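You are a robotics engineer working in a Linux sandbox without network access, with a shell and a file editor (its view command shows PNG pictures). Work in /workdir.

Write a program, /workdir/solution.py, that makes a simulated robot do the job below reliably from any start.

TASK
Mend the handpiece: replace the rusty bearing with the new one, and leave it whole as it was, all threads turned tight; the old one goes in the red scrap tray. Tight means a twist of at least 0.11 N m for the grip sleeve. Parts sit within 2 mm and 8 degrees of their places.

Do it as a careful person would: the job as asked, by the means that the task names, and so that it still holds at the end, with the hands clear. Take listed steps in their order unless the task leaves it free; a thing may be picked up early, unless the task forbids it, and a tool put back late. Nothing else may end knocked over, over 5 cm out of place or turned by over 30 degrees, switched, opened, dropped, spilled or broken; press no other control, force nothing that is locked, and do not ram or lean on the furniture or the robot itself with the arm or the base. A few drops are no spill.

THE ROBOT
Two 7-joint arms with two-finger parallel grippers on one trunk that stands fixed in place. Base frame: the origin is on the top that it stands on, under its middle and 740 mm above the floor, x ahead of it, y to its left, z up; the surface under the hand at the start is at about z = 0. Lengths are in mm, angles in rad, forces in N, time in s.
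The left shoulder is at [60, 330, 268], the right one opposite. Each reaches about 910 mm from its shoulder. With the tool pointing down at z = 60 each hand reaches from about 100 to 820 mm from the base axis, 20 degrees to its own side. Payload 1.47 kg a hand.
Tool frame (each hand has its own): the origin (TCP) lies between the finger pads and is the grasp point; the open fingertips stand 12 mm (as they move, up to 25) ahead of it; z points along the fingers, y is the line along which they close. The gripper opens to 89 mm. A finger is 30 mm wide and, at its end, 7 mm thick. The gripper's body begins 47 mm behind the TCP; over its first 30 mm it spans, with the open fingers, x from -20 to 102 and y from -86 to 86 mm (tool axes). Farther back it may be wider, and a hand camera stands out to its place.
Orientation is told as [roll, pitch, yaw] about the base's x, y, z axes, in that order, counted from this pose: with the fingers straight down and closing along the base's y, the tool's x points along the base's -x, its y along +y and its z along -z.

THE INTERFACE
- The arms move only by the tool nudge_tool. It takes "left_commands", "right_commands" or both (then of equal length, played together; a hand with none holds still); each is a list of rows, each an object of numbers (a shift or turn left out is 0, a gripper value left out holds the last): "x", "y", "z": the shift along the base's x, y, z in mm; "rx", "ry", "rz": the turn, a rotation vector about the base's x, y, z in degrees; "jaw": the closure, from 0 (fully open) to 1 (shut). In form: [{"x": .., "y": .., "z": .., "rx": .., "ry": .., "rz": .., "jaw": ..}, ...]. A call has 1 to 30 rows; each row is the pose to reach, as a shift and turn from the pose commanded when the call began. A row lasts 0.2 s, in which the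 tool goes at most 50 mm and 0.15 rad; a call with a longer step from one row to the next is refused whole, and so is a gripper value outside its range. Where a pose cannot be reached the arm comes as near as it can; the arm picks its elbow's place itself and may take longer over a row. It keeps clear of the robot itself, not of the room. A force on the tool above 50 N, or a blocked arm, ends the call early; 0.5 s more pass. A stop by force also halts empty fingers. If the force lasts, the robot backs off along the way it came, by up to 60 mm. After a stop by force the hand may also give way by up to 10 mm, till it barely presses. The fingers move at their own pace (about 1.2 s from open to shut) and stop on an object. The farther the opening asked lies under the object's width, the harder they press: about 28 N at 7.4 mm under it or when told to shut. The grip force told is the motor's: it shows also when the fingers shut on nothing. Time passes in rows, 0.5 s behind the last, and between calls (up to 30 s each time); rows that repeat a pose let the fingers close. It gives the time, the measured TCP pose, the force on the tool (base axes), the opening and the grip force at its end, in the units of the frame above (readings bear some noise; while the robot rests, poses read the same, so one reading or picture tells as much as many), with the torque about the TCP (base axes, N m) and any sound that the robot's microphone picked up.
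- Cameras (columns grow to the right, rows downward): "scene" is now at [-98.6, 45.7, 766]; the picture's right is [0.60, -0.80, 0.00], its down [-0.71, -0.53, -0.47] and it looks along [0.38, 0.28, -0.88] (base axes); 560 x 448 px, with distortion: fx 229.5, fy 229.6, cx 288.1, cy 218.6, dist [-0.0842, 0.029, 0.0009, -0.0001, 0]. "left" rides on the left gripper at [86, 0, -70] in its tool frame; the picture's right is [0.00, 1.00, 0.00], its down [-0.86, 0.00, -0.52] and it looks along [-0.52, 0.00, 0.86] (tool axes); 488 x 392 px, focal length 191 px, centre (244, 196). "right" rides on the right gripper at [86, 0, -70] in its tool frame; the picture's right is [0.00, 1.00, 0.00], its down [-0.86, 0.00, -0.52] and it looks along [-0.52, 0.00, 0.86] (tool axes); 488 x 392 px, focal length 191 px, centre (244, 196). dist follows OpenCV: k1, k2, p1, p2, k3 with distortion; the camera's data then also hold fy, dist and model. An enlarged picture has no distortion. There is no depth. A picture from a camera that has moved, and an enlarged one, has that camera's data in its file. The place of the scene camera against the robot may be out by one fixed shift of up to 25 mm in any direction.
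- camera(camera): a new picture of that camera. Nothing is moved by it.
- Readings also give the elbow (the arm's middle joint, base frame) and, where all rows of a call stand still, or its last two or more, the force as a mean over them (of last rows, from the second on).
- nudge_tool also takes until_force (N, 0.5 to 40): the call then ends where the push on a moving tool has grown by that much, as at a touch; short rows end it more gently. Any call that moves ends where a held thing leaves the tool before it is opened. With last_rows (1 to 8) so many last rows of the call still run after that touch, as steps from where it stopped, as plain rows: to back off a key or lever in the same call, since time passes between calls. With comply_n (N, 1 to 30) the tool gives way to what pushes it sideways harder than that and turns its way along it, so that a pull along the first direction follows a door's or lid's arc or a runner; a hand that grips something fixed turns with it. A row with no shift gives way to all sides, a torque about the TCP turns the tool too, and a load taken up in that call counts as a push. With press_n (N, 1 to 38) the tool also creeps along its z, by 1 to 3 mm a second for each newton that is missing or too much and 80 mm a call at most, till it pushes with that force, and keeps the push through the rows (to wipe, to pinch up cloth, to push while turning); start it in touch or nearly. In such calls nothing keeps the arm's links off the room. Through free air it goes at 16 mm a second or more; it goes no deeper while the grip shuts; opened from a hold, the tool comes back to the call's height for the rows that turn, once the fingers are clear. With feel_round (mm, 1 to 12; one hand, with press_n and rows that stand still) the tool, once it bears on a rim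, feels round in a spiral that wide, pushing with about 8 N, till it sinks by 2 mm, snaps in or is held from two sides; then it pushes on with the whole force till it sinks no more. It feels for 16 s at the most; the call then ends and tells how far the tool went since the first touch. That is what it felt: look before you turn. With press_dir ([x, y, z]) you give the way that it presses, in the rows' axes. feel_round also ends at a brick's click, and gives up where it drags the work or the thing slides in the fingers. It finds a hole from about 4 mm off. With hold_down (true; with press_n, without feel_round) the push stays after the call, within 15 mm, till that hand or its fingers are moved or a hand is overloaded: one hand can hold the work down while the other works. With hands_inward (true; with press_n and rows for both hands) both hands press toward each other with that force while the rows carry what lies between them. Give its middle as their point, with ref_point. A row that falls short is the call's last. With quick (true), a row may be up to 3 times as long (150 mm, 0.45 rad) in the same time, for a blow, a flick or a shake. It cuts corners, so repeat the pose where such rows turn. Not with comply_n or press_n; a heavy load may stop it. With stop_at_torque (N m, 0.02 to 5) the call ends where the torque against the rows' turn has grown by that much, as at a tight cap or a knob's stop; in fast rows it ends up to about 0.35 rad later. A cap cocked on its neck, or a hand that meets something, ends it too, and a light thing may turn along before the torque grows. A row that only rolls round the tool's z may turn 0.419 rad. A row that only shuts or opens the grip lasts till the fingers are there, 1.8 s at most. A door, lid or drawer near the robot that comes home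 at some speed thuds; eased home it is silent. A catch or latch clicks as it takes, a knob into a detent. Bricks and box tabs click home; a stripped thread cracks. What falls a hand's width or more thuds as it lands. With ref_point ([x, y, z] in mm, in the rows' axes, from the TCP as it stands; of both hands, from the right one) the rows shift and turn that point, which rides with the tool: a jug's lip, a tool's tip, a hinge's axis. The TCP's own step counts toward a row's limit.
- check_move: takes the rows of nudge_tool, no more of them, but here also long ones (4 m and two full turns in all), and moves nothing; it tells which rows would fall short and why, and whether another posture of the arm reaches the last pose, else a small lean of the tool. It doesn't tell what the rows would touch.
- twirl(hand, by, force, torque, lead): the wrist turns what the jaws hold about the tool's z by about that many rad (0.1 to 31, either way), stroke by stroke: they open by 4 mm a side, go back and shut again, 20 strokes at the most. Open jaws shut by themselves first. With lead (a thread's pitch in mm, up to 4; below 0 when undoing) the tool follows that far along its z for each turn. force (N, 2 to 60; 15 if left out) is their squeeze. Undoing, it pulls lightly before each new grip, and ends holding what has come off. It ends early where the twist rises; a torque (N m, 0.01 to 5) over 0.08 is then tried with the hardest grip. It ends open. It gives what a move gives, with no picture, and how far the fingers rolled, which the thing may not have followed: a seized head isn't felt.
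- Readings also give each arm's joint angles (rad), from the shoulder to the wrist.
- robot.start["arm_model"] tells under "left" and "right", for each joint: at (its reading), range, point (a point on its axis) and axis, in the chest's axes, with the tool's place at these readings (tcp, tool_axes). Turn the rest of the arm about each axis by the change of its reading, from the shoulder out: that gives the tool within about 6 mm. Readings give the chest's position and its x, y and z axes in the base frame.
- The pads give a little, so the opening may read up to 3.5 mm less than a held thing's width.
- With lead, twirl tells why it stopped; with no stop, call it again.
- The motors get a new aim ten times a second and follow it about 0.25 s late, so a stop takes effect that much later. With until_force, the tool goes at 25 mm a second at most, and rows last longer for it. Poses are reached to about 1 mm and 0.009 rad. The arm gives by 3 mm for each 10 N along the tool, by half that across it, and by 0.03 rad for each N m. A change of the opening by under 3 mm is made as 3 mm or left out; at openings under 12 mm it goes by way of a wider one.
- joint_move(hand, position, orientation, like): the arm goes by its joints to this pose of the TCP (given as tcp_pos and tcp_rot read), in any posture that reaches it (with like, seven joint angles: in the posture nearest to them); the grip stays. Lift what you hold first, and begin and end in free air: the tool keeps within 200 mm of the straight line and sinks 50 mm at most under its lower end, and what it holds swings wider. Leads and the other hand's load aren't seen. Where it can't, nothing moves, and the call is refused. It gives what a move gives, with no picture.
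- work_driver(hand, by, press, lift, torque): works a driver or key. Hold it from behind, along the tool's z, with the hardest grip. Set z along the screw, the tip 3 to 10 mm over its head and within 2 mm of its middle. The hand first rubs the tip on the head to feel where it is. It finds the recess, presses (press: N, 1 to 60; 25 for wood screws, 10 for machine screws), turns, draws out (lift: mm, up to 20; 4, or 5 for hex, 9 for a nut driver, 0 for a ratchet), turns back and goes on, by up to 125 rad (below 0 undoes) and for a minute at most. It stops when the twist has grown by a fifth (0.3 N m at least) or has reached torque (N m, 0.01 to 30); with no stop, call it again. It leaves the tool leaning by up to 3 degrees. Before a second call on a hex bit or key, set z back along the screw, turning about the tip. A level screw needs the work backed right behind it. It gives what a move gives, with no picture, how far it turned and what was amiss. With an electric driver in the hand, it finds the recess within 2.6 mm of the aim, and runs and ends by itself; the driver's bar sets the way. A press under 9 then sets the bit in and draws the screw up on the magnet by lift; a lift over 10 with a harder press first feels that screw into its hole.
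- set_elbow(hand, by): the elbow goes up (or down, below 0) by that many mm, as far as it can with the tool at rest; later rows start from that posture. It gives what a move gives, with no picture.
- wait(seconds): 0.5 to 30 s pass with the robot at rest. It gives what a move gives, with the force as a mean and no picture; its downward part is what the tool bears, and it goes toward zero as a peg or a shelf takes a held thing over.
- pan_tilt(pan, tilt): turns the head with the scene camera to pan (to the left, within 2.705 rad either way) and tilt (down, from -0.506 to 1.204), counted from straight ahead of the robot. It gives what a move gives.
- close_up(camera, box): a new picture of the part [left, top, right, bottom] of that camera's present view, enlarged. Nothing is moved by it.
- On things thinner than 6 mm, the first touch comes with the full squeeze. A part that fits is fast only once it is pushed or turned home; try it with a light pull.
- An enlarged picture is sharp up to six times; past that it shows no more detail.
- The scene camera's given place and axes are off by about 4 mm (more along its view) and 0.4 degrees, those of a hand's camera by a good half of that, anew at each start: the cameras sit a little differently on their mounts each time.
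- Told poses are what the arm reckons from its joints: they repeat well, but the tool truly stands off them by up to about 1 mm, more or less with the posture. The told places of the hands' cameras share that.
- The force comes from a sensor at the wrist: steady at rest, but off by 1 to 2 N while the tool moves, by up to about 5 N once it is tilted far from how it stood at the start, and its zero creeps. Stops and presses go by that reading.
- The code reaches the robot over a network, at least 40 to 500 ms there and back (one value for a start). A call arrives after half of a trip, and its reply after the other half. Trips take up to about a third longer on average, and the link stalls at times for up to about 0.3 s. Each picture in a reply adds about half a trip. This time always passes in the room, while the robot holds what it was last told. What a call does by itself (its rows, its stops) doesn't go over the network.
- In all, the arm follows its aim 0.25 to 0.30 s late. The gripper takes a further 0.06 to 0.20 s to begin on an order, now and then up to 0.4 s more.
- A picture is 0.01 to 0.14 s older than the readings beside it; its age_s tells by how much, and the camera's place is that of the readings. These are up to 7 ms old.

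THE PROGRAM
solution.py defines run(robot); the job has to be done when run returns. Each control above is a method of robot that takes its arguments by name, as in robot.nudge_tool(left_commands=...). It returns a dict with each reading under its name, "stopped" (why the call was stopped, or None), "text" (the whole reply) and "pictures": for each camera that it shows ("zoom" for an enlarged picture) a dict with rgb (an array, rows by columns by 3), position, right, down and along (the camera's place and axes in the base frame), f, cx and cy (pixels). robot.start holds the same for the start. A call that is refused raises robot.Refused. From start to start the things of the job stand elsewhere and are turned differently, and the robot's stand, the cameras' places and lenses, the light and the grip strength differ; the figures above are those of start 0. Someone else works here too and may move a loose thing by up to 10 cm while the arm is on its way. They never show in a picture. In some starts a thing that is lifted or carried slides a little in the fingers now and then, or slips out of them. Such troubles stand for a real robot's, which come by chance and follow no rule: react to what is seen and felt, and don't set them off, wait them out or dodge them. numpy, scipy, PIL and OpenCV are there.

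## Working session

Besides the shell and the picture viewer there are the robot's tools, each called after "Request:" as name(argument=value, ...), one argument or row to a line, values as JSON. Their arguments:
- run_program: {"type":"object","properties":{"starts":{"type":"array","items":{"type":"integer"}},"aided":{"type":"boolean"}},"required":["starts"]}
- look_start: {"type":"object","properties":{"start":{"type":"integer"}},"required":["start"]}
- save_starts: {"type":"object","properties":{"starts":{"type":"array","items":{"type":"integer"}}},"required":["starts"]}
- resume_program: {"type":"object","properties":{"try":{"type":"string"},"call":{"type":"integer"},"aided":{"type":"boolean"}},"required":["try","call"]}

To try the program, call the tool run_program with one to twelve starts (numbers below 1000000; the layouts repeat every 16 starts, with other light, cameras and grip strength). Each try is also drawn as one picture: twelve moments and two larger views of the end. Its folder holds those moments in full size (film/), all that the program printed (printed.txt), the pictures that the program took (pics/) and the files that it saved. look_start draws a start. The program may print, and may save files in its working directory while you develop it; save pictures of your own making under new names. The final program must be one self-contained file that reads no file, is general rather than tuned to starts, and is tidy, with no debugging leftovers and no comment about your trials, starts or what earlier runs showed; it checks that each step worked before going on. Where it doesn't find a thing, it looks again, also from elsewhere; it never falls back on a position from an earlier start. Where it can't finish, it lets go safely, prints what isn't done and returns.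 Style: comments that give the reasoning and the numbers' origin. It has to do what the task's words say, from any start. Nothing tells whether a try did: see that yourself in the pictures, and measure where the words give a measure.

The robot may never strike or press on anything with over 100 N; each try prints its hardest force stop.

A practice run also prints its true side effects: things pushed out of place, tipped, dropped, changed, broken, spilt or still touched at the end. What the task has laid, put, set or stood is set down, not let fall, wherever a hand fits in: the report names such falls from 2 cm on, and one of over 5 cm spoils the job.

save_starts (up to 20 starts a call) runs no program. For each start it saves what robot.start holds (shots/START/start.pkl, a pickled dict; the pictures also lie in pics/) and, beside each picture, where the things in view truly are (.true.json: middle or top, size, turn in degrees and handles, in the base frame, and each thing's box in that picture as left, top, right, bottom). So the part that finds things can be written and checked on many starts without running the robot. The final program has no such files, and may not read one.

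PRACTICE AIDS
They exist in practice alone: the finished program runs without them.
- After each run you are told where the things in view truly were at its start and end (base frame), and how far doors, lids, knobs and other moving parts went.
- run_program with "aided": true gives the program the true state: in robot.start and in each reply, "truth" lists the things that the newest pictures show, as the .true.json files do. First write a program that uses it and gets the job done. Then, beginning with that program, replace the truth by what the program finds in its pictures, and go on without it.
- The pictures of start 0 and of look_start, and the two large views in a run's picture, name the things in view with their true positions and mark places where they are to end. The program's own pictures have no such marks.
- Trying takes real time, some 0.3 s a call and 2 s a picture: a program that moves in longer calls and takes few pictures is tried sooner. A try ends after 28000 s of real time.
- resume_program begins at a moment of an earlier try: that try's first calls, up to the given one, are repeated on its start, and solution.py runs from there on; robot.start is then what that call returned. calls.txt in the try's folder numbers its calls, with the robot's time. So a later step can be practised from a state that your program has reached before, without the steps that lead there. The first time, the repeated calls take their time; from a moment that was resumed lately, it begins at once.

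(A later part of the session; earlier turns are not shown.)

```bash
cd /workdir && cat solution.py | sed -n 840,1250p
```

```text
            liked, rolls = -self.arm.sign * math.pi / 2, rolls[np.abs(rolls) > 1.2]
        return self.best_tool(place, [(roll, -2 * abs(roll - liked)) for roll in rolls], lean, gaps)

    def see_around(self, place):
        return Plan(self.arm.look(place, 170), place, 150, 0)

    def handpiece(self):
        return ([(MOTOR, np.zeros(3)), (SPINDLE, np.zeros(3))]
                + [(part.shape, part.seat * UP) for part in self.mounted])

    def survey(self):
        """Look over the bench from one place after another till all three things are found."""
        left, right = self.arms
        for arm, place, bearing in ((right, (300, 100), 180), (left, (330, 420), 150), (left, (260, 130), -140),
                                    (right, (330, -150), 140), (right, (330, -420), -150), (left, (200, 600), 170)):
            # Leaning back by 0.35 rad, the camera looks almost straight down.
            self.use(arm, place, math.radians(bearing), -0.35)
            plan = Plan(arm.look(), place, 400)
            # A leaflet shows the holder too, so a teal patch counts only if a handpiece stands on it.
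            for patch in plan.find('holder', 3):
                if self.axis is None and patch.match > 0.15:
                    view = arm.look(at(patch.origin, 110), 110)
                    found = fit(view, self.handpiece(), Pose(patch.origin), [16, 16, 0, 0, 0, 0])
                    self.axis = found.origin if found.match > 0.3 else None
            for name in ('board', 'tray'):
                found, known = plan.find(name)[0], getattr(self, name)
                if found.match > 0.55 and (known is None or found.match > known.match):
                    setattr(self, name, found)
            if self.axis is not None and apart(self.axis, place) < 220 and self.plan is None:
                self.plan, self.clear = plan, plan.bench(self.axis)
                behind = (self.clear > 25) & (np.abs(plan.places[..., 1] - self.axis[1]) < 100)
                self.back = plan.places[behind][:, 0].max(initial=self.axis[0] + 150) + 25
            if self.plan and self.board and self.tray:
                self.board = self.fit_board(self.board)
                return
        raise Trouble('the handpiece, the parts board and the scrap tray were not all found')

    def fit_board(self, rough):
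        """The board's exact pose. Its outline is nearly square, so all four quarter turns are tried."""
        view = self.arm.look(at(rough.origin, 10), 70)
        pieces = BOARD + ([(SEALED_RING, self.on_board[NEW])] if NEW in self.on_board else [])
        fits = [fit(view, pieces, rough.moved(np.r_[0, 0, 0, k * math.pi / 2 * UP]), [10, 10, 0, 0, 0, 0.2])
                for k in range(4)]
        return max(fits, key=lambda found: found.match)

    def measure_camera(self):
        """Find the camera's mounting error and the handpiece's axis together, from views all round.

        Rolling the wrist swings the error about while the handpiece stays, which tells them apart.
        The arm nearer to the handpiece does the job: it is the stiffer one there.
        """
        arm, views = min(self.arms, key=lambda a: a.polar(self.axis)[1]), []
        azimuth = arm.polar(self.axis)[0]
        self.use(arm, self.axis, azimuth)
        arm.swing(at(self.axis, 260), facing(azimuth - 2.0))
        arm.fingers(70)
        pose = fit(arm.look(at(self.axis, 130), 60), self.handpiece(), Pose(self.axis), [16, 16, 0, 0, 0, 0])
        if pose.match < 0.25:
            raise Trouble('the handpiece is not where it was seen')
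        for roll, height in ((-2.0, 205), (-1.2, 165), (-0.4, 240), (0.4, 205), (1.2, 165), (2.0, 240)):
            arm.swing(at(pose.origin, height), facing(azimuth + roll))
            views.append(arm.look(at(pose.origin, 160), 30 if height > 200 else 42))
        # Each view's own fit gives a start; the mounting error makes them differ by a few mm.
        fits = [fit(view, self.handpiece(), pose, [12, 12, 0, 0, 0, 0]) for view in views]
        pixels = [view.project(found(SPINDLE_TOP * UP)) for view, found in zip(views, fits)]

        def scatter(values):
            for view in views:
                view.remount(np.r_[values[2:], 0, 0, 0])
            return np.r_[np.concatenate([view.project(at(values, SPINDLE_TOP)) - pixel
                                         for view, pixel in zip(views, pixels)]), values[2:] / 2]

        rough = least_squares(scatter, np.r_[pose.origin[:2], 0, 0, 0], loss='soft_l1').x
        pose, mount = refine(views, self.handpiece(), Pose(at(rough, 0)), [1, 1, 0.5, 0.002, 0.002, 0], 5,
                             np.r_[rough[2:], 0, 0, 0])
        if pose.match < 0.35:
            raise Trouble('the camera could not be measured against the handpiece')
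        arm.mount, self.stand, self.axis = mount, pose, at(pose(SPINDLE_TOP * UP), 0)

    def see_axis(self):
        """Look where the spindle's top is; the arm's own error changes a little with its posture."""
        view = self.arm.look(self.stand((SPINDLE_TOP - 6) * UP), 20)
        found = fit(view, self.handpiece(), self.stand, [2, 2, 0, 0, 0, 0])
        self.axis = at((found if found.match > 0.4 else self.stand)(SPINDLE_TOP * UP), 0)

    def see_height(self, part, low, high):
        """The height of a part's foot on the spindle, looked for between two heights; None if not seen."""
        middle, half = (low + high) / 2, (high - low) / 2
        view = self.arm.look(at(self.axis, middle + part.shape.height / 2), 0.45 * part.shape.height + 0.7 * half + 12)
        shape = part.shape.above(SPINDLE_TOP + 2 - part.seat) if part is BUR else part.shape
        upright = turn(bearing_of(view.tool) * UP)    # its x points to the camera
        found = fit(view, alone(shape), Pose(at(self.axis, middle), upright), [0, 0.6, half, 0, 0, 0])
        # The sleeve's bare nose looks half like the cap.
        return found.origin[2] if found.match > (0.55 if part is CAP else 0.3) else None

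    def lookouts(self, place):
        """Take the hand to one viewpoint after another: over a place, from other sides, then around it."""
        azimuth = self.arm.polar(place)[0]
        around = [(place + far * toward(azimuth + k * math.pi / 3), 0) for far in (140, 300) for k in range(6)]
        for spot, roll in [(place, -1.6), (place, 1.6)] + around:
            spot = self.arm.within_reach(spot)
            tool = facing(self.arm.polar(spot)[0] + roll)
            if self.room(at(spot, TRAVEL), tool, self.obstacles(spot)) > 0:
                try:
                    self.travel(spot, tool)
                except Trouble:    # the robot's own body may be in the way; the next viewpoint will do
                    if self.arm.emptied():
                        raise
                else:
                    yield spot

    def go_over(self, name, offset, height, lean=None):
        """Go over a point of the board or of the tray, which someone may have moved meanwhile.

        Returns the point and the tool's axes for working there with the TCP at a height.
        """
        def see(centre):
            found = Plan(self.arm.look(at(centre, 8), 190), centre, 170, 10).find(name)[0]
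            if found.match > 0.45:
                setattr(self, name, self.fit_board(found) if name == 'board' else found)
            return found.match > 0.45

        for _ in range(4):
            place = getattr(self, name)(offset)
            tool = self.stance(at(place, height), lean=lean)
            self.travel(place, tool)
            if not see(place) and not any(see(spot) for spot in self.lookouts(place)):
                break
            if apart(getattr(self, name)(offset), place) < 7 and apart(self.arm.aim, place) < 3:
                return getattr(self, name)(offset), tool
        raise Trouble('the %s was not found' % name)

    def see_block(self):
        """The board's pose anew, from a close look at the block for the bur."""
        view = self.arm.look(at(self.board(BUR_BLOCK), BLOCK_TOP), 28)
        found = fit(view, BOARD[:4], self.board, [4, 4, 0, 0, 0, 0.04])
        if found.match < 0.28:
            raise Trouble('the board is not where it was')
        self.board = found
        return found

    def see_standing(self, part, foot, span):
        """The foot of a part that stands upright within a span of a place; None if it is not seen."""
        view = self.arm.look(foot + part.shape.height / 2 * UP, 0.4 * part.shape.height + span + 10)
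        shape = part.shape.above(BLOCK_TOP + 4 - BOARD_TOP) if part is BUR else part.shape
        found = fit(view, alone(shape), Pose(foot), [span, span, 0, 0, 0, 0])
        return found.origin if found.match > (0.35 if part is BUR else 0.5) else None

    def resting_fits(self, view, part, place, span):
        """Fits of a part's middle within a span of a place, in every way that it can rest; the best first."""
        fits = []
        for tilt, height in part.ways:
            lying = math.sin(tilt) > 0.1
            for yaw in np.arange(12 if lying else 1) * math.pi / 6:
                start = Pose(at(place, self.ground(place) + height), turn(yaw * UP), tilt=tilt)
                free = [span, min(span, 14), 0, 0, 0, 0.27] if lying else [span, span, 0, 0, 0, 0]
                fits.append(part.judge([view], fit(view, part.centred, start, free)))
        return sorted(fits, key=lambda pose: -pose.match)

    def see_resting(self, part, place):
        """The pose of a loose part's middle from three sides: one view can't tell which way a ring faces."""
        spot, views = self.arm.within_reach(place), []
        for roll in (-1.5, 0, 1.5):
            tool = facing(self.arm.polar(spot)[0] + roll)
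            self.travel(spot, tool)
            if apart(spot, self.axis) > 20 and self.room(at(spot, LOW), tool, self.obstacles(spot)) > 8:
                self.arm.move(at(spot, LOW), rest=1)
            views.append(self.arm.look(place, 0.5 * part.shape.height + 12))
        starts = [pose for view in views for pose in self.resting_fits(view, part, place, 6)[:5]]
        doubt = [2, 2, 2, 0.03, 0.1, 0.2]
        fits = [part.judge(views, refine(views, part.centred, pose, doubt, 7)[0]) for pose in starts]
        found = max(fits, key=lambda pose: pose.match)
        return found

    def search_for(self, part, place):
        """Find a loose part among the specks around a place. Returns the pose of its middle."""
        known = [*self.obstacles(None), *[(x, y, 2, BOARD_TOP) for x, y, _ in self.board(PLATE.edges(None)[0])]]
        for spot in self.lookouts(place):
            fits = []
            for speck in Plan(self.arm.look(spot, 190), spot, 170, 5).specks(7, known):
                close = self.arm.look(at(speck, 6), 0.9 * part.shape.height + 16)
                fits.append(self.resting_fits(close, part, speck, 6 + part.shape.height / 2)[0])
                if fits[-1].match > 0.62:
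                    break
            # A fit may have strayed onto a known part nearby, and one ring is much like another.
            fits = [pose for pose in fits if pose.match > 0.42
                    and all(apart(pose.origin, thing) > thing[2] + 1 for thing in self.obstacles(None))]
            for rough in sorted(fits, key=lambda pose: -pose.match)[:2]:
                found = self.see_resting(part, rough.origin)
                if found.match > (0.5 if part.long else 0.47):    # straight edges are common
                    return found
                known.append((*rough.origin[:2], 8, 5))
        raise Trouble('the %s was not found' % part.name)

    def choose_spot(self, part, lean=0.0, across=False):
        """Look for a bare spot to put a part on. Returns it and the tool's axes there, which may be asked
        to face across the way to the handpiece."""
        for _ in range(5):
            spot = self.free_spot(part)
            place, way = at(spot, part.lead), self.axis - spot
            liked = math.atan2(way[0], -way[1]) if across else None
            self.travel(spot, facing(bearing_of(self.stance(place, liked, lean))))
            plan = self.see_around(spot)
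            # The smallest part shows in about a hundred cells, the tip of the hand's shadow in a few.
            if plan.things()[plan.gap_to(spot) < 26].sum() < 20:
                return spot, self.stance(place, liked, lean, plan.gaps([(*spot[:2], 20, 0)]))
            self.avoid(spot)
        raise Trouble('no place was found for the %s' % part.name)

    def avoid(self, spot):
        self.clear = np.minimum(self.clear, self.plan.gap_to(spot) - 15)

    def free_spot(self, part):
        """A bare place near the handpiece, with room for the hand all round and well within its reach."""
        gap_to = self.plan.gap_to
        wants = [(self.clear, 50), (gap_to(self.axis), 115), (gap_to(self.board.origin), 105),
                 (gap_to(self.tray.origin), 95), (gap_to(np.zeros(2)), 190), (self.back - self.plan.places[..., 0], 60)]
        wants += [(gap_to(arm.shoulder), 240) for arm in self.arms] + [(-gap_to(self.arm.shoulder), -600)]
        wants += [(gap_to(foot), 90 if SLEEVE in (part, other) else 60) for other, foot in self.parked.items()]
        cost = (gap_to(self.axis) + sum(8 * np.maximum(least - value, 0) for value, least in wants)
                + 1000 * (self.clear < 25))
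        return at(self.plan.places[np.unravel_index(cost.argmin(), cost.shape)], 0)


class Job(Bench):
    def __init__(self, robot):
        super().__init__(robot)
        self.held = None                # the part in the fingers,
        self.in_hand = None             # and its pose in the tool's frame
        self.laying = None              # if it was picked up fallen: the lean at which to lay it down
        self.unloaded = np.zeros(3)     # the force reading with nothing touched
        self.tray_tries = 2             # tries left to lift the old bearing if it falls into the tray

    # ---- small moves ----

    def ease(self, shift, limit, wring=0.0):
        """Push down or pull up by `shift`, with about `limit` at most. Returns whether it got there.

        A load along the tool bends the arm sideways too, which would jam the part: so give way.
        Wringing to and fro about the part's axis turns most of the friction away from the push.
        """
        arm, way = self.arm, math.copysign(1, shift)
        goal, straight, heights = arm.tcp[2] + shift, arm.aim_tool, []
        pivot = self.in_hand.origin if self.held else TCP
        wring *= math.cos(lean_of(straight))    # a level hand would swing the whole arm about
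        for stroke in range(60):
            load, to_go = arm.force - self.unloaded, way * (goal - arm.tcp[2])
            spare = limit + way * load[2]
            heights.append(way * arm.tcp[2])
            done = to_go < 0.3 or (stroke > 0 and (arm.heard('pop') or arm.heard('snap')))
            if done or (stroke > 2 and spare < 3 and heights[-1] - heights[-4] < 0.5):
                break
            # The arm gives by 0.3 mm a newton along the tool and by half of that across it.
            step = np.clip(0.3 * spare, -1, 3.0 if wring and limit > 12 else 1.2)
            aside = 0.12 * load[:2] * (np.hypot(*load[:2]) > 1)
            arm.move(arm.aim + arm.aim_tool @ pivot + np.r_[aside, way * step],
                     turn(wring * (-1) ** stroke * UP) @ straight, pivot, step=1.5, rest=2, loaded=True)
        if wring:
            arm.move(arm.aim + arm.aim_tool @ pivot + [0.12, 0.12, 0.25] * load, straight, pivot, rest=1, loaded=True)
        return done

    def take(self, part, foot, tool, lead=None):
        """Go down or up along a part that stands upright with its foot at a place, and grip it."""
        arm = self.arm
        if arm.opening < part.width + 10:
            arm.fingers(part.width + 14)
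        # However the tool leans, the middle of the pads comes to the same place on the part.
        goal = foot + ((lead or part.lead) - PADS[2]) * UP - tool @ PADS
        if np.linalg.norm(turn_vector(tool @ arm.aim_tool.T)) > 0.5:
            arm.swing(at(goal, arm.aim[2]), tool)
        arm.settle(at(goal, max(arm.aim[2], goal[2])), tool)
        if arm.aim[2] > goal[2] + 0.5 and self.touch(goal[2], step=4, force=6) is not None:
            raise self.barring('the fingers met something on the way to the %s' % part.name)
        self.grip(part, foot, UP)

    def grip(self, part, foot, axis, allowed=2.0):
        """Shut the fingers on a part, given its foot, the direction of its axis, and how far its width may be off."""
        arm = self.arm
        self.unloaded = arm.force.copy()
        arm.fingers(0)
        width = arm.opening
        if abs(width - part.width) > allowed:
            arm.fingers(max(width, part.width) + 14)
            raise Trouble('the fingers closed to %.1f mm on the %s' % (width, part.name))
        # The pads centre the part along y, and square it.
        x, _, z = axis @ arm.aim_tool
        self.in_hand = Pose((foot - arm.tcp) @ arm.tool * [1, 0, 1], facing(0, math.atan2(-x, -z)).T)
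        self.held, self.laying, arm.holding = part, None, width

    def release(self):
        self.arm.fingers(self.held.width + 14)
        self.held, self.arm.holding = None, 0.0

    def note_drop(self):
        """If the held part has left the fingers, it counts as lost from where the hand is."""
        if self.held and self.arm.emptied():
            self.lose(self.held, self.arm.tcp)
            self.held, self.arm.holding = None, 0.0

    def held_lean(self):
        """The tool's lean at which the held part is upright."""
        return lean_of(self.in_hand.axes.T)

    def see_held(self):
        """Measure how far the held part has slid down in the fingers since it was gripped."""
        arm, part = self.arm, self.held
        view = arm.look(arm.tcp + arm.tool @ self.in_hand(part.shape.height / 2 * UP), 0.45 * part.shape.height + 13)
        pads = min(part.lead - 15, part.shape.height / 2 + 20) * UP
        span = 12 if part.long else 9    # from 4 mm up to as far down as it can go without falling
        guess = Pose(view.tcp + view.tool @ self.in_hand(pads - (span - 4) * UP), view.tool @ self.in_hand.axes)
        found = fit(view, [(part.shape, -pads)], guess, [0, 0.6, span, 0.015, 0, 0])
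        if found.match > 0.35:
            self.in_hand.origin = (found(-pads) - view.tcp) @ view.tool

    def carry_over(self, place, tool):
        """Carry the held part to above a place, just so high that it clears the spindle even if it slides."""
        clear = SPINDLE_TOP + (24 if self.held.long else 15)
        self.travel(place, tool, clear + max(FINGERTIP, -(tool @ self.in_hand.origin)[2]))

    def carry_to(self, foot, tool):
        self.arm.settle(foot, tool, self.in_hand.origin)

    def foot(self):
        return self.arm.tcp + self.arm.tool @ self.in_hand.origin

    def lower(self, height, **options):
        """Lower the held part's foot to a height. Returns the foot's height at a touch, or None."""
        met = self.touch(self.arm.tcp[2] + height - self.foot()[2], **options)
        return None if met is None else self.foot()[2]

    def feel_in(self, mouth, tool, pitch, eased):
        """Lower the held part 5 mm into or over a mouth. From its rim, try again a little aside."""
        for radius, angle in [(0, 0)] + [(1, k * 1.05) for k in range(6)] + [(2, k * 0.63) for k in range(10)]:
            aside = pitch * radius * toward(bearing_of(tool) + angle)
            self.carry_to(mouth + aside + 5 * UP, tool)
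            self.unloaded = self.arm.force.copy()
            met = self.lower(mouth[2] - 5, step=0.6)
            if met is None or (eased and self.ease(-3, eased, wring=0.4)):
                return
            self.arm.move(self.arm.aim + 4 * UP, loaded=True)
            self.see_held()
        raise Trouble('the %s does not find its way in' % self.held.name)

    # ---- at the handpiece ----

    def work_tool(self, lean=0.0):
        return self.stance(at(self.axis, 120), lean=lean)

    def stroke_tool(self, way):
        """The tool's axes at the start of a stroke on the sleeve, 1 to screw it down and -1 to undo it.
        The camera sweeps the side that faces away from the arm's base."""
        return facing(self.arm.polar(self.axis)[0] + way * STROKE / 2)

    def come_to_handpiece(self, part, lean=0.0):
        """Bring the open hand over the handpiece, and look where that stands."""
        self.travel(self.axis, self.work_tool(lean))
        self.arm.fingers(part.width + 14)
        self.arm.move(at(self.axis, 222), rest=1)
        self.see_axis()

    def see_on_spindle(self, part):
        """The height of a part's foot on the spindle, or None; it may be anywhere above its seat."""
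        return self.see_height(part, part.seat - 2, SPINDLE_TOP if part in (OLD, NEW) else part.seat + 16)

    def find_on_spindle(self, part):
        foot = self.see_on_spindle(part)
        if foot is None:
            self.lose(part, self.axis)
            raise Trouble('the %s is not seen on the handpiece' % part.name)
        return foot

    def take_off(self, part):
        arm = self.arm
        # The bur is gripped with the lean that the arm will need to reach its block.
        lean = lean_of(self.stance(self.board(HOMES[BUR]) + BUR.lead * UP)) if part is BUR else 0.0
        self.come_to_handpiece(part, lean)
        tool, foot = self.work_tool(lean), self.find_on_spindle(part)
        if abs(foot - part.seat) < 1.2:
            foot = part.seat
        if part is SLEEVE:
            self.unscrew(foot)
        elif part is CAP:
            self.free_cap(foot, tool)
        else:
            self.take(part, at(self.axis, self.wring_up(foot, tool) if part is OLD else foot), tool)
        clear = SPINDLE_TOP + 3
        while self.foot()[2] < clear - 1:
            if part is OLD:
                moved = self.ease(clear - self.foot()[2], 15, wring=0.6)
            else:
                moved = self.ease(1.5, 10) or self.ease(2.5, 15, wring=0.4)
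                if moved and abs(arm.force[2] - self.unloaded[2]) < 2.5:
                    arm.move(arm.aim + max(clear - self.foot()[2], 0) * UP, step=3, rest=1, until_force=4)
            if not moved:
                self.release()
                raise Trouble('the %s does not come off' % part.name)
        self.mounted.remove(part)
        arm.move(arm.aim + 12 * UP)

    def wring_up(self, foot, tool):
        """Work the old bearing up near the spindle's top. It creeps in the pads, so grip deep and anew."""
        for _ in range(6):
            if foot > SPINDLE_TOP - 10:
                break
            self.take(OLD, at(self.axis, foot), tool, 18)
            self.ease(min(SPINDLE_TOP - 6 - foot, 17), 17, wring=0.6)
            self.release()
            foot = self.see_height(OLD, foot - 1, SPINDLE_TOP) or foot
        return foot

    def free_cap(self, foot, tool):
```

```bash
cd /workdir && cat solution.py | sed -n 1250,1660p
```

```text
    def free_cap(self, foot, tool):
        """Pull the cap out of its snap fit, and end holding it.

        The pads slip at about 18 N. A cap that sits tighter is lifted by the sleeve, which ends 1 mm
        under it and rises by 1 mm a turn; after 2.3 turns the cap can't snap back.
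        """
        arm = self.arm
        for strokes in (5, 1, 0):
            self.take(CAP, at(self.axis, foot), tool)
            self.ease(1.2, 26)
            pull = self.unloaded[2] - arm.force[2]
            if pull < 7:
                return
            arm.move(arm.aim - 0.3 * pull * UP, step=2, rest=1, loaded=True)
            self.release()
            arm.fingers(SLEEVE.width + 14)
            sleeve = self.see_height(SLEEVE, SLEEVE.seat - 2, SLEEVE.seat + 5) or SLEEVE.seat
            for _ in range(strokes):
                self.take(SLEEVE, at(self.axis, sleeve), self.stroke_tool(-1))
                sleeve += STROKE / (2 * math.pi)
                arm.swing(arm.aim + STROKE / (2 * math.pi) * UP, self.stroke_tool(1), loaded=True)
                self.release()
            arm.swing(at(self.axis, CAP.seat + CAP.lead + 4), tool)
            foot = self.see_height(CAP, CAP.seat - 1, CAP.seat + 8) or CAP.seat + 1
        raise Trouble('the dust cap does not come off')

    def twirl(self, way, **options):
        """One stroke on the sleeve. Returns what the robot tells of it."""
        arm = self.arm
        if np.linalg.norm(turn_vector(self.stroke_tool(way) @ arm.tool.T)) > 0.3:
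            if arm.opening < SLEEVE.width + 5:
                arm.fingers(SLEEVE.width + 12)
            arm.swing(at(self.axis, arm.aim[2]), self.stroke_tool(way))
        return arm.do('twirl', by=way * STROKE, force=30 if way < 0 else 20, lead=way, **options)['text']

    def unscrew(self, foot):
        """Undo the sleeve's thread of three turns, and end holding it."""
        self.take(SLEEVE, at(self.axis, foot), self.stroke_tool(-1))
        if foot > SLEEVE.seat + 2:    # it may be off its thread already
            if self.ease(2.5, 6):
                return
            self.release()
            self.take(SLEEVE, at(self.axis, foot), self.stroke_tool(-1))
        if not any('come off' in self.twirl(-1) for _ in range(10)):
            self.release()
            raise Trouble('the grip sleeve does not come off its thread')
        self.in_hand.origin[0] = 0

    def put_on(self, part):
        """Thread the held part over the spindle's top, or the bur into it, and let it go there."""
        tool = self.work_tool(self.held_lean())
        self.carry_over(self.axis, tool)
        self.see_held()
        self.carry_to(at(self.axis, SPINDLE_TOP + 15), tool)
        if self.held_lean() > -STEEP:    # from a level hand, the part hides the spindle
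            self.see_axis()
        # The chamfers catch a part that is up to 0.9 mm off. A bearing is a tight fit from the start.
        self.feel_in(at(self.axis, SPINDLE_TOP), tool, 1.0, 15 if part is NEW else 8)
        self.push_down(part)
        self.mounted.append(part)

    def push_down(self, part):
        """Take the held part down the spindle as far as it goes by the grip alone, and let it go."""
        goal = part.seat + part.rests
        if part is NEW:
            # A leaning hand only starts the bearing; it is wrung home with an upright one.
            self.ease(-3 if self.held_lean() > 0.02 else goal - 1 - self.foot()[2], 17, wring=0.6)
        while part is not NEW and self.foot()[2] > goal + 1:
            if self.foot()[2] < goal + 6 or self.lower(goal + 4, step=2.5, force=4) is None:
                self.lower(goal - 1.5, step=0.6)
            if self.foot()[2] > goal + 1 and not self.ease(-min(self.foot()[2] - goal, 4), 10, wring=0.3):
                break
        if part is BUR:
            self.ease(-3, 8)
        self.release()

    def seat(self, part):
        """See that a part on the spindle is down on its seat, and make it fast there."""
        if apart(self.arm.aim, self.axis) > 12 or self.arm.aim[2] > 230:
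            self.come_to_handpiece(part)
        for _ in range(5):
            foot = self.find_on_spindle(part)
            if foot < part.seat + part.rests + (1.5 if part.rests else 1.0):
                break
            self.take(part, at(self.axis, foot), self.work_tool())
            self.push_down(part)
        else:
            raise Trouble('the %s does not go down to its seat' % part.name)
        if part is SLEEVE:
            self.screw(foot)
        if part is CAP:
            self.snap_on()

    def screw(self, foot):
        """Screw the sleeve down and tight, and measure the twist that it then holds."""
        arm = self.arm
        self.take(SLEEVE, at(self.axis, foot), self.stroke_tool(1))
        for _ in range(11):
            if 'torque asked' in self.twirl(1, torque=0.16):
                break
        self.release()
        foot = self.see_height(SLEEVE, SLEEVE.seat - 2, SLEEVE.seat + 6)
        if foot is None or foot > SLEEVE.seat + 1:
            raise Trouble('the grip sleeve is not down on its thread')
        # The twist grows by about 1 N m a radian. Aim well over the 0.11 N m asked, short of the 0.2 it came with.
        zero, twist = arm.twist, 0.0
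        self.take(SLEEVE, at(self.axis, SLEEVE.seat), facing(bearing_of(arm.aim_tool)))
        for _ in range(40):
            arm.move(arm.aim, turn(-0.005 * UP) @ arm.aim_tool, rest=2, loaded=True)
            twist = max(twist, arm.twist - zero)
            if twist > 0.155:
                break
        self.release()
        if twist < 0.135:
            raise Trouble('the grip sleeve is not tight')

    def snap_on(self):
        """Press the cap home with the shut fingertips: that takes more than the pads can hold."""
        arm, tool = self.arm, self.work_tool()
        above = at(self.axis, SPINDLE_TOP + 8 + FINGERTIP)
        arm.move(above, tool)
        arm.fingers(0)
        arm.settle(above)
        self.unloaded = arm.force.copy()
        self.touch(SPINDLE_TOP + FINGERTIP - 2, step=1.0)
        self.ease(-4, 42)
        snapped = arm.heard('snap')
        arm.move(above, step=3, loaded=True)
        arm.fingers(CAP.width + 14)
        if not snapped:    # it may have been home already: try it with a light pull
            self.take(CAP, at(self.axis, CAP.seat), tool)
            loose = self.ease(1.5, 4.5)
            self.lower(CAP.seat, step=0.6)
            self.release()
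            if loose:
                raise Trouble('the dust cap does not snap home')

    # ---- on the bench, the board and the tray ----

    def set_down(self, place, tool):
        """Lower the held part onto the ground at a place, and let it go."""
        part = self.held
        self.descend(place + 30 * UP - tool @ self.in_hand.origin, tool)
        if self.laying is None:
            self.see_held()
        self.carry_to(at(place, max(self.foot()[2] - 8, place[2] + 12)), tool)
        # A bearing is held above the fingertips, which then touch first.
        tips = self.foot()[2] - (self.arm.tcp + HAND @ tool.T)[:, 2].min()
        ground = place[2] + max(tips, 0)
        met = self.lower(ground - 6, step=1.0)
        if met is None or met > ground + 8:
            raise Trouble('the %s did not meet its ground' % part.name)
        if tips > -0.5:
            self.arm.move(self.arm.aim + 1.0 * UP)
        self.release()
        self.parked[part] = place

    def park(self, spot, tool):
        """Put the held part on a spot of the bench."""
        self.carry_over(spot, tool)
        try:
            self.set_down(spot, tool)
        except Trouble:
            self.avoid(spot)
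            raise

    def park_bur(self):
        """Stand the held bur in the block on the board."""
        place, tool = self.go_over('board', BUR_BLOCK, BOARD_TOP + BUR.lead, self.held_lean())
        if self.arm.strain(at(place, BOARD_TOP + BUR.lead), tool) > 10:
            self.put_on(BUR)
            raise Trouble('the bur needs another grip to reach its block')
        self.see_held()
        self.descend(at(place, BLOCK_TOP + 15) - tool @ self.in_hand.origin, tool)
        place = self.see_block()(BUR_BLOCK)
        self.see_held()
        self.feel_in(at(place, BLOCK_TOP - 2), tool, 2.5, 0)
        met = self.lower(BOARD_TOP - 7, step=1.0)
        if met is None or met > BOARD_TOP + 6:
            raise Trouble('the bur did not go into its block')
        self.release()
        self.on_board[BUR] = HOMES[BUR]

    def scrap(self):
        """Lay the held bearing into the tray, and see that it lies there."""
        place, tool = self.go_over('tray', np.zeros(3), TRAY_FLOOR + FINGERTIP)
        self.set_down(at(place, TRAY_FLOOR), tool)
        self.tray_tries = 0
        self.arm.move(self.arm.aim + 30 * UP, rest=1)
        if self.see_standing(OLD, at(place, TRAY_FLOOR), 14) is None:
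            self.lose(OLD, place)

    def put_away(self):
        part = self.held
        if part is OLD:
            self.scrap()
        elif part and self.laying is not None:
            self.in_hand.origin[0] = 0    # it is not the foot that goes on the spot, but what the pads hold
            self.park(*self.choose_spot(part, self.laying, across=True))
            self.lose(part, self.parked[part])
        elif part is BUR:
            self.park_bur()
        elif part:
            self.park(*self.choose_spot(part, self.held_lean()))

    def come_to_part(self, part):
        """Bring the open hand close over a part on the board or on the bench.

        Returns the tool's axes for gripping it, and its foot, or None if it is no longer there.
        """
        arm = self.arm
        if part in self.on_board:
            offset = self.on_board[part]
            place, tool = self.go_over('board', offset, offset[2] + part.lead)
        else:
            place = self.parked[part]
            self.travel(place, self.stance(place + part.lead * UP))
            if self.see_standing(part, place, 7) is None:
                return None, None
            gaps = self.see_around(place).gaps([(*place[:2], part.shape.radius + 3, place[2] + part.shape.height)])
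            tool = self.stance(place + part.lead * UP, bearing_of(arm.aim_tool), gaps=gaps)
            self.travel(place, tool)
        arm.fingers(part.width + 14)
        self.descend(place + (part.shape.height + 20) * UP - tool @ PADS, tool)
        foot = self.see_standing(part, place, 7)
        if part is BUR and foot is not None:    # the block tells its place better than its thin shank does
            foot = self.see_block()(HOMES[BUR])
        return tool, foot

    def fetch(self, part):
        """Pick up a part that stands on the board or on the bench."""
        arm = self.arm
        tool, foot = self.come_to_part(part)
        self.lose(part, self.loose()[part])
        if foot is None:    # it may only be hidden from this side
            raise self.barring('the %s is not seen where it was' % part.name)
        lowest = FINGERTIP + 15 * abs(tool[2, 0])    # the fingertips' lowest corner stays just off the ground
        self.take(part, foot, tool, max(part.lead, self.ground(foot) + 0.6 + lowest - foot[2]))
        arm.move(arm.aim + 26 * UP, step=3, until_force=8)

    # ---- parts that have slipped from the fingers, or have been moved ----

    def plan_grip(self, part, pose):
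        """How to take a loose part: the TCP's place, the tool's axes, and whether nothing else lies close to it."""
        axis, half, radius = pose.axes[:, 2], part.shape.height / 2, part.shape.radius
        handle = pose(part.handle * UP)
        place = at(handle, self.ground(handle) + FINGERTIP)
        spine = pose(np.outer(np.linspace(-half, half, 12), UP))
        self.rise()
        gaps = self.see_around(place).gaps([(x, y, radius + 1, z + radius) for x, y, z in spine])
        lonely = gaps(spine).min() > radius + 10
        if abs(axis[2]) > 0.9:
            return place, self.stance(place, gaps=gaps), lonely
        # With its top toward the camera a part can be stood up, and a plain ring either way round.
        # Any other grip serves to bring it into the open. The wrist rolls 2.95 rad either way at most.
        choices = []
        for step in range(32):
            askew = step * math.pi / 16
            roll = wrap(math.atan2(axis[1], axis[0]) + askew - self.arm.polar(place)[0])
            if step == 0 or (step == 16 and part in (COLLAR, OLD, NEW)):
                choices.append((np.clip(roll, -2.95, 2.95), 45))
            elif abs(roll) < 2.6 and (abs(math.sin(askew)) < 0.6 or not part.long):
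                choices.append((roll, -15 * abs(math.sin(askew))))
        return place, self.best_tool(place, choices, gaps=gaps), lonely

    def take_fallen(self, part, pose, place, tool):
        """Pinch a part with the fingertips just off the ground."""
        arm, axis, lean = self.arm, pose.axes[:, 2], lean_of(tool)
        opening = part.width + 9 + (26 if part.long else 5) * abs(axis @ tool[:, 1])
        low = place[2] - FINGERTIP - (tool @ [15, 0, FINGERTIP])[2]    # the TCP's height when they touch
        # It is held near the fingertips' lowest corner: now if the hand leans, else when it is tipped over.
        # If a finger lands on something, try farther along.
        for shift in (8, 11) if lean > 0.1 else (0, -8, 8) if part.long else (-8, 0, 8):
            start = place - tool @ [shift, 0, FINGERTIP - 4]
            self.travel(start, tool)
            arm.fingers(opening)
            self.descend(at(start, low + 35), tool)
            if self.touch(low + 4, step=3, force=4) is None and self.touch(low - 6) is not None:
                break
        else:
            raise self.barring('the fingers do not come down beside the %s' % part.name)
        # The fingertips come forward by about 1 mm as they shut from the sleeve's width.
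        arm.move(arm.aim + (1.8 if part is SLEEVE else 0.8) * UP, rest=1)
        empty = arm.load()
        self.grip(part, pose(-part.shape.height / 2 * UP), axis, 2.0 if part.long else 8.5)    # a ring may be askew
        self.laying = lean
        arm.move(arm.aim + 14 * UP, step=3, rest=1, until_force=8)
        if self.ground(place) == BOARD_TOP and arm.load() > empty + 0.4:    # the board weighs 0.7 N
            self.touch(arm.aim[2] - 16)
            self.release()
            raise self.barring('the fingers caught a peg with the %s' % part.name)
        arm.move(arm.aim + 12 * UP, step=3, until_force=8)

    def recover(self, part):
        """Find a lost part and get it upright again: on the spindle, on the board or on the bench."""
        if apart(self.lost_at, self.axis) < 30:
            self.come_to_handpiece(part)
            if self.see_on_spindle(part) is not None:
                return self.mounted.append(part)
        if part in HOMES and apart(self.lost_at, self.board(HOMES[part])) < 30:
            self.on_board[part] = HOMES[part]
            if self.come_to_part(part)[1] is not None:
                return
            del self.on_board[part]
        for moves in range(9):
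            pose = self.search_for(part, self.lost_at)
            axis, ground, self.lost_at = pose.axes[:, 2], self.ground(pose.origin), at(pose.origin, 0)
            if SLEEVE in self.parked and apart(self.parked[SLEEVE], pose.origin) < 40:    # too tall to work beside
                self.avoid(pose.origin)
                self.fetch(SLEEVE)
                self.put_away()
                continue
            place, tool, lonely = self.plan_grip(part, pose)
            in_the_open, stands, plumb = lonely or moves > 0, axis[2] > 0.9, lean_of(tool) < 0.1
            if part is OLD:    # even if it has fallen into the tray, it is better lifted and set down
                done = ground == TRAY_FLOOR and self.tray_tries <= 0
                self.tray_tries -= ground == TRAY_FLOOR
            else:
                done = stands and (part.long or (in_the_open and plumb))
            if done:
                self.parked[part] = at(pose.origin, ground)
                return
            self.take_fallen(part, pose, place, tool)
            squared, ahead = abs(self.arm.holding - part.width) < 1, axis @ tool[:, 0]
            if part.long and in_the_open and ahead > 0.9:    # it stands best on the spindle; a level hand reaches that
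                self.put_on(part)
                return self.rise()
            if plumb and squared and not (part.long or stands) and (part is not CAP or ahead > -0.3):
                self.laying = TIP_OVER
            self.put_away()
            if not self.lost(part):
                return
        raise Trouble('the %s could not be stood up' % part.name)

    # ---- the order of work ----

    def remove(self, part):
        self.put_away()
        if self.lost(part):
            self.recover(part)
        if part in self.mounted and part in (CAP, SLEEVE, COLLAR):
            spot, tool = self.choose_spot(part)
            self.take_off(part)
            self.park(spot, tool)
        elif part in self.mounted:
            self.take_off(part)
        self.put_away()
        if self.lost(part):
            raise Trouble('the %s is not where it was put' % part.name)

    def install(self, part):
        self.put_away()    # a part that would not go on is set down for a fresh grip
        if self.lost(part):
            self.recover(part)
        if part not in self.mounted:
            self.fetch(part)
            self.put_on(part)
        self.seat(part)

    def persist(self, step, *arguments):
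        """Do a step; after a trouble, get clear and do it again from what is then found."""
        for attempts_left in range(5, -1, -1):
            try:
                return step(*arguments)
            except Trouble:
                self.note_drop()
                if not attempts_left or not self.arm:
                    raise
                self.rise()

    def let_go(self):
        """Lower what could not be put away till it rests on something, and open the fingers."""
        if self.held:
            spot = self.free_spot(self.held)
            self.travel(spot, self.stance(at(spot, self.held.lead)))
            self.touch(FINGERTIP - 2, step=4, force=4)
            self.release()

    def get_clear(self):
        """Put down what is still held, and take the hand up and away."""
        for step in (self.put_away, self.let_go, self.rise, lambda: self.rise(400)):
            try:
                step()
            except Trouble as trouble:
                print('While getting clear:', trouble)
                self.note_drop()

    def work(self):
        steps = [('find the handpiece, the parts board and the scrap tray', self.survey),
                 ('measure the camera', self.measure_camera)]
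        steps += [('take off the ' + part.name, self.remove, part) for part in (BUR, CAP, SLEEVE, COLLAR, OLD)]
        steps += [('fit the ' + part.name, self.install, part) for part in (NEW, COLLAR, SLEEVE, CAP, BUR)]
        try:
            while steps:
                self.persist(*steps[0][1:])
                steps.pop(0)
            print('Done: the new bearing is in, the handpiece is whole and tight, the old bearing is in the tray.')
        except Trouble as trouble:
            print('Stopped: %s. Not done: %s.' % (trouble, '; '.join(step[0] for step in steps)))
        if self.arm:
            self.get_clear()


def run(robot):
    Job(robot).work()
```

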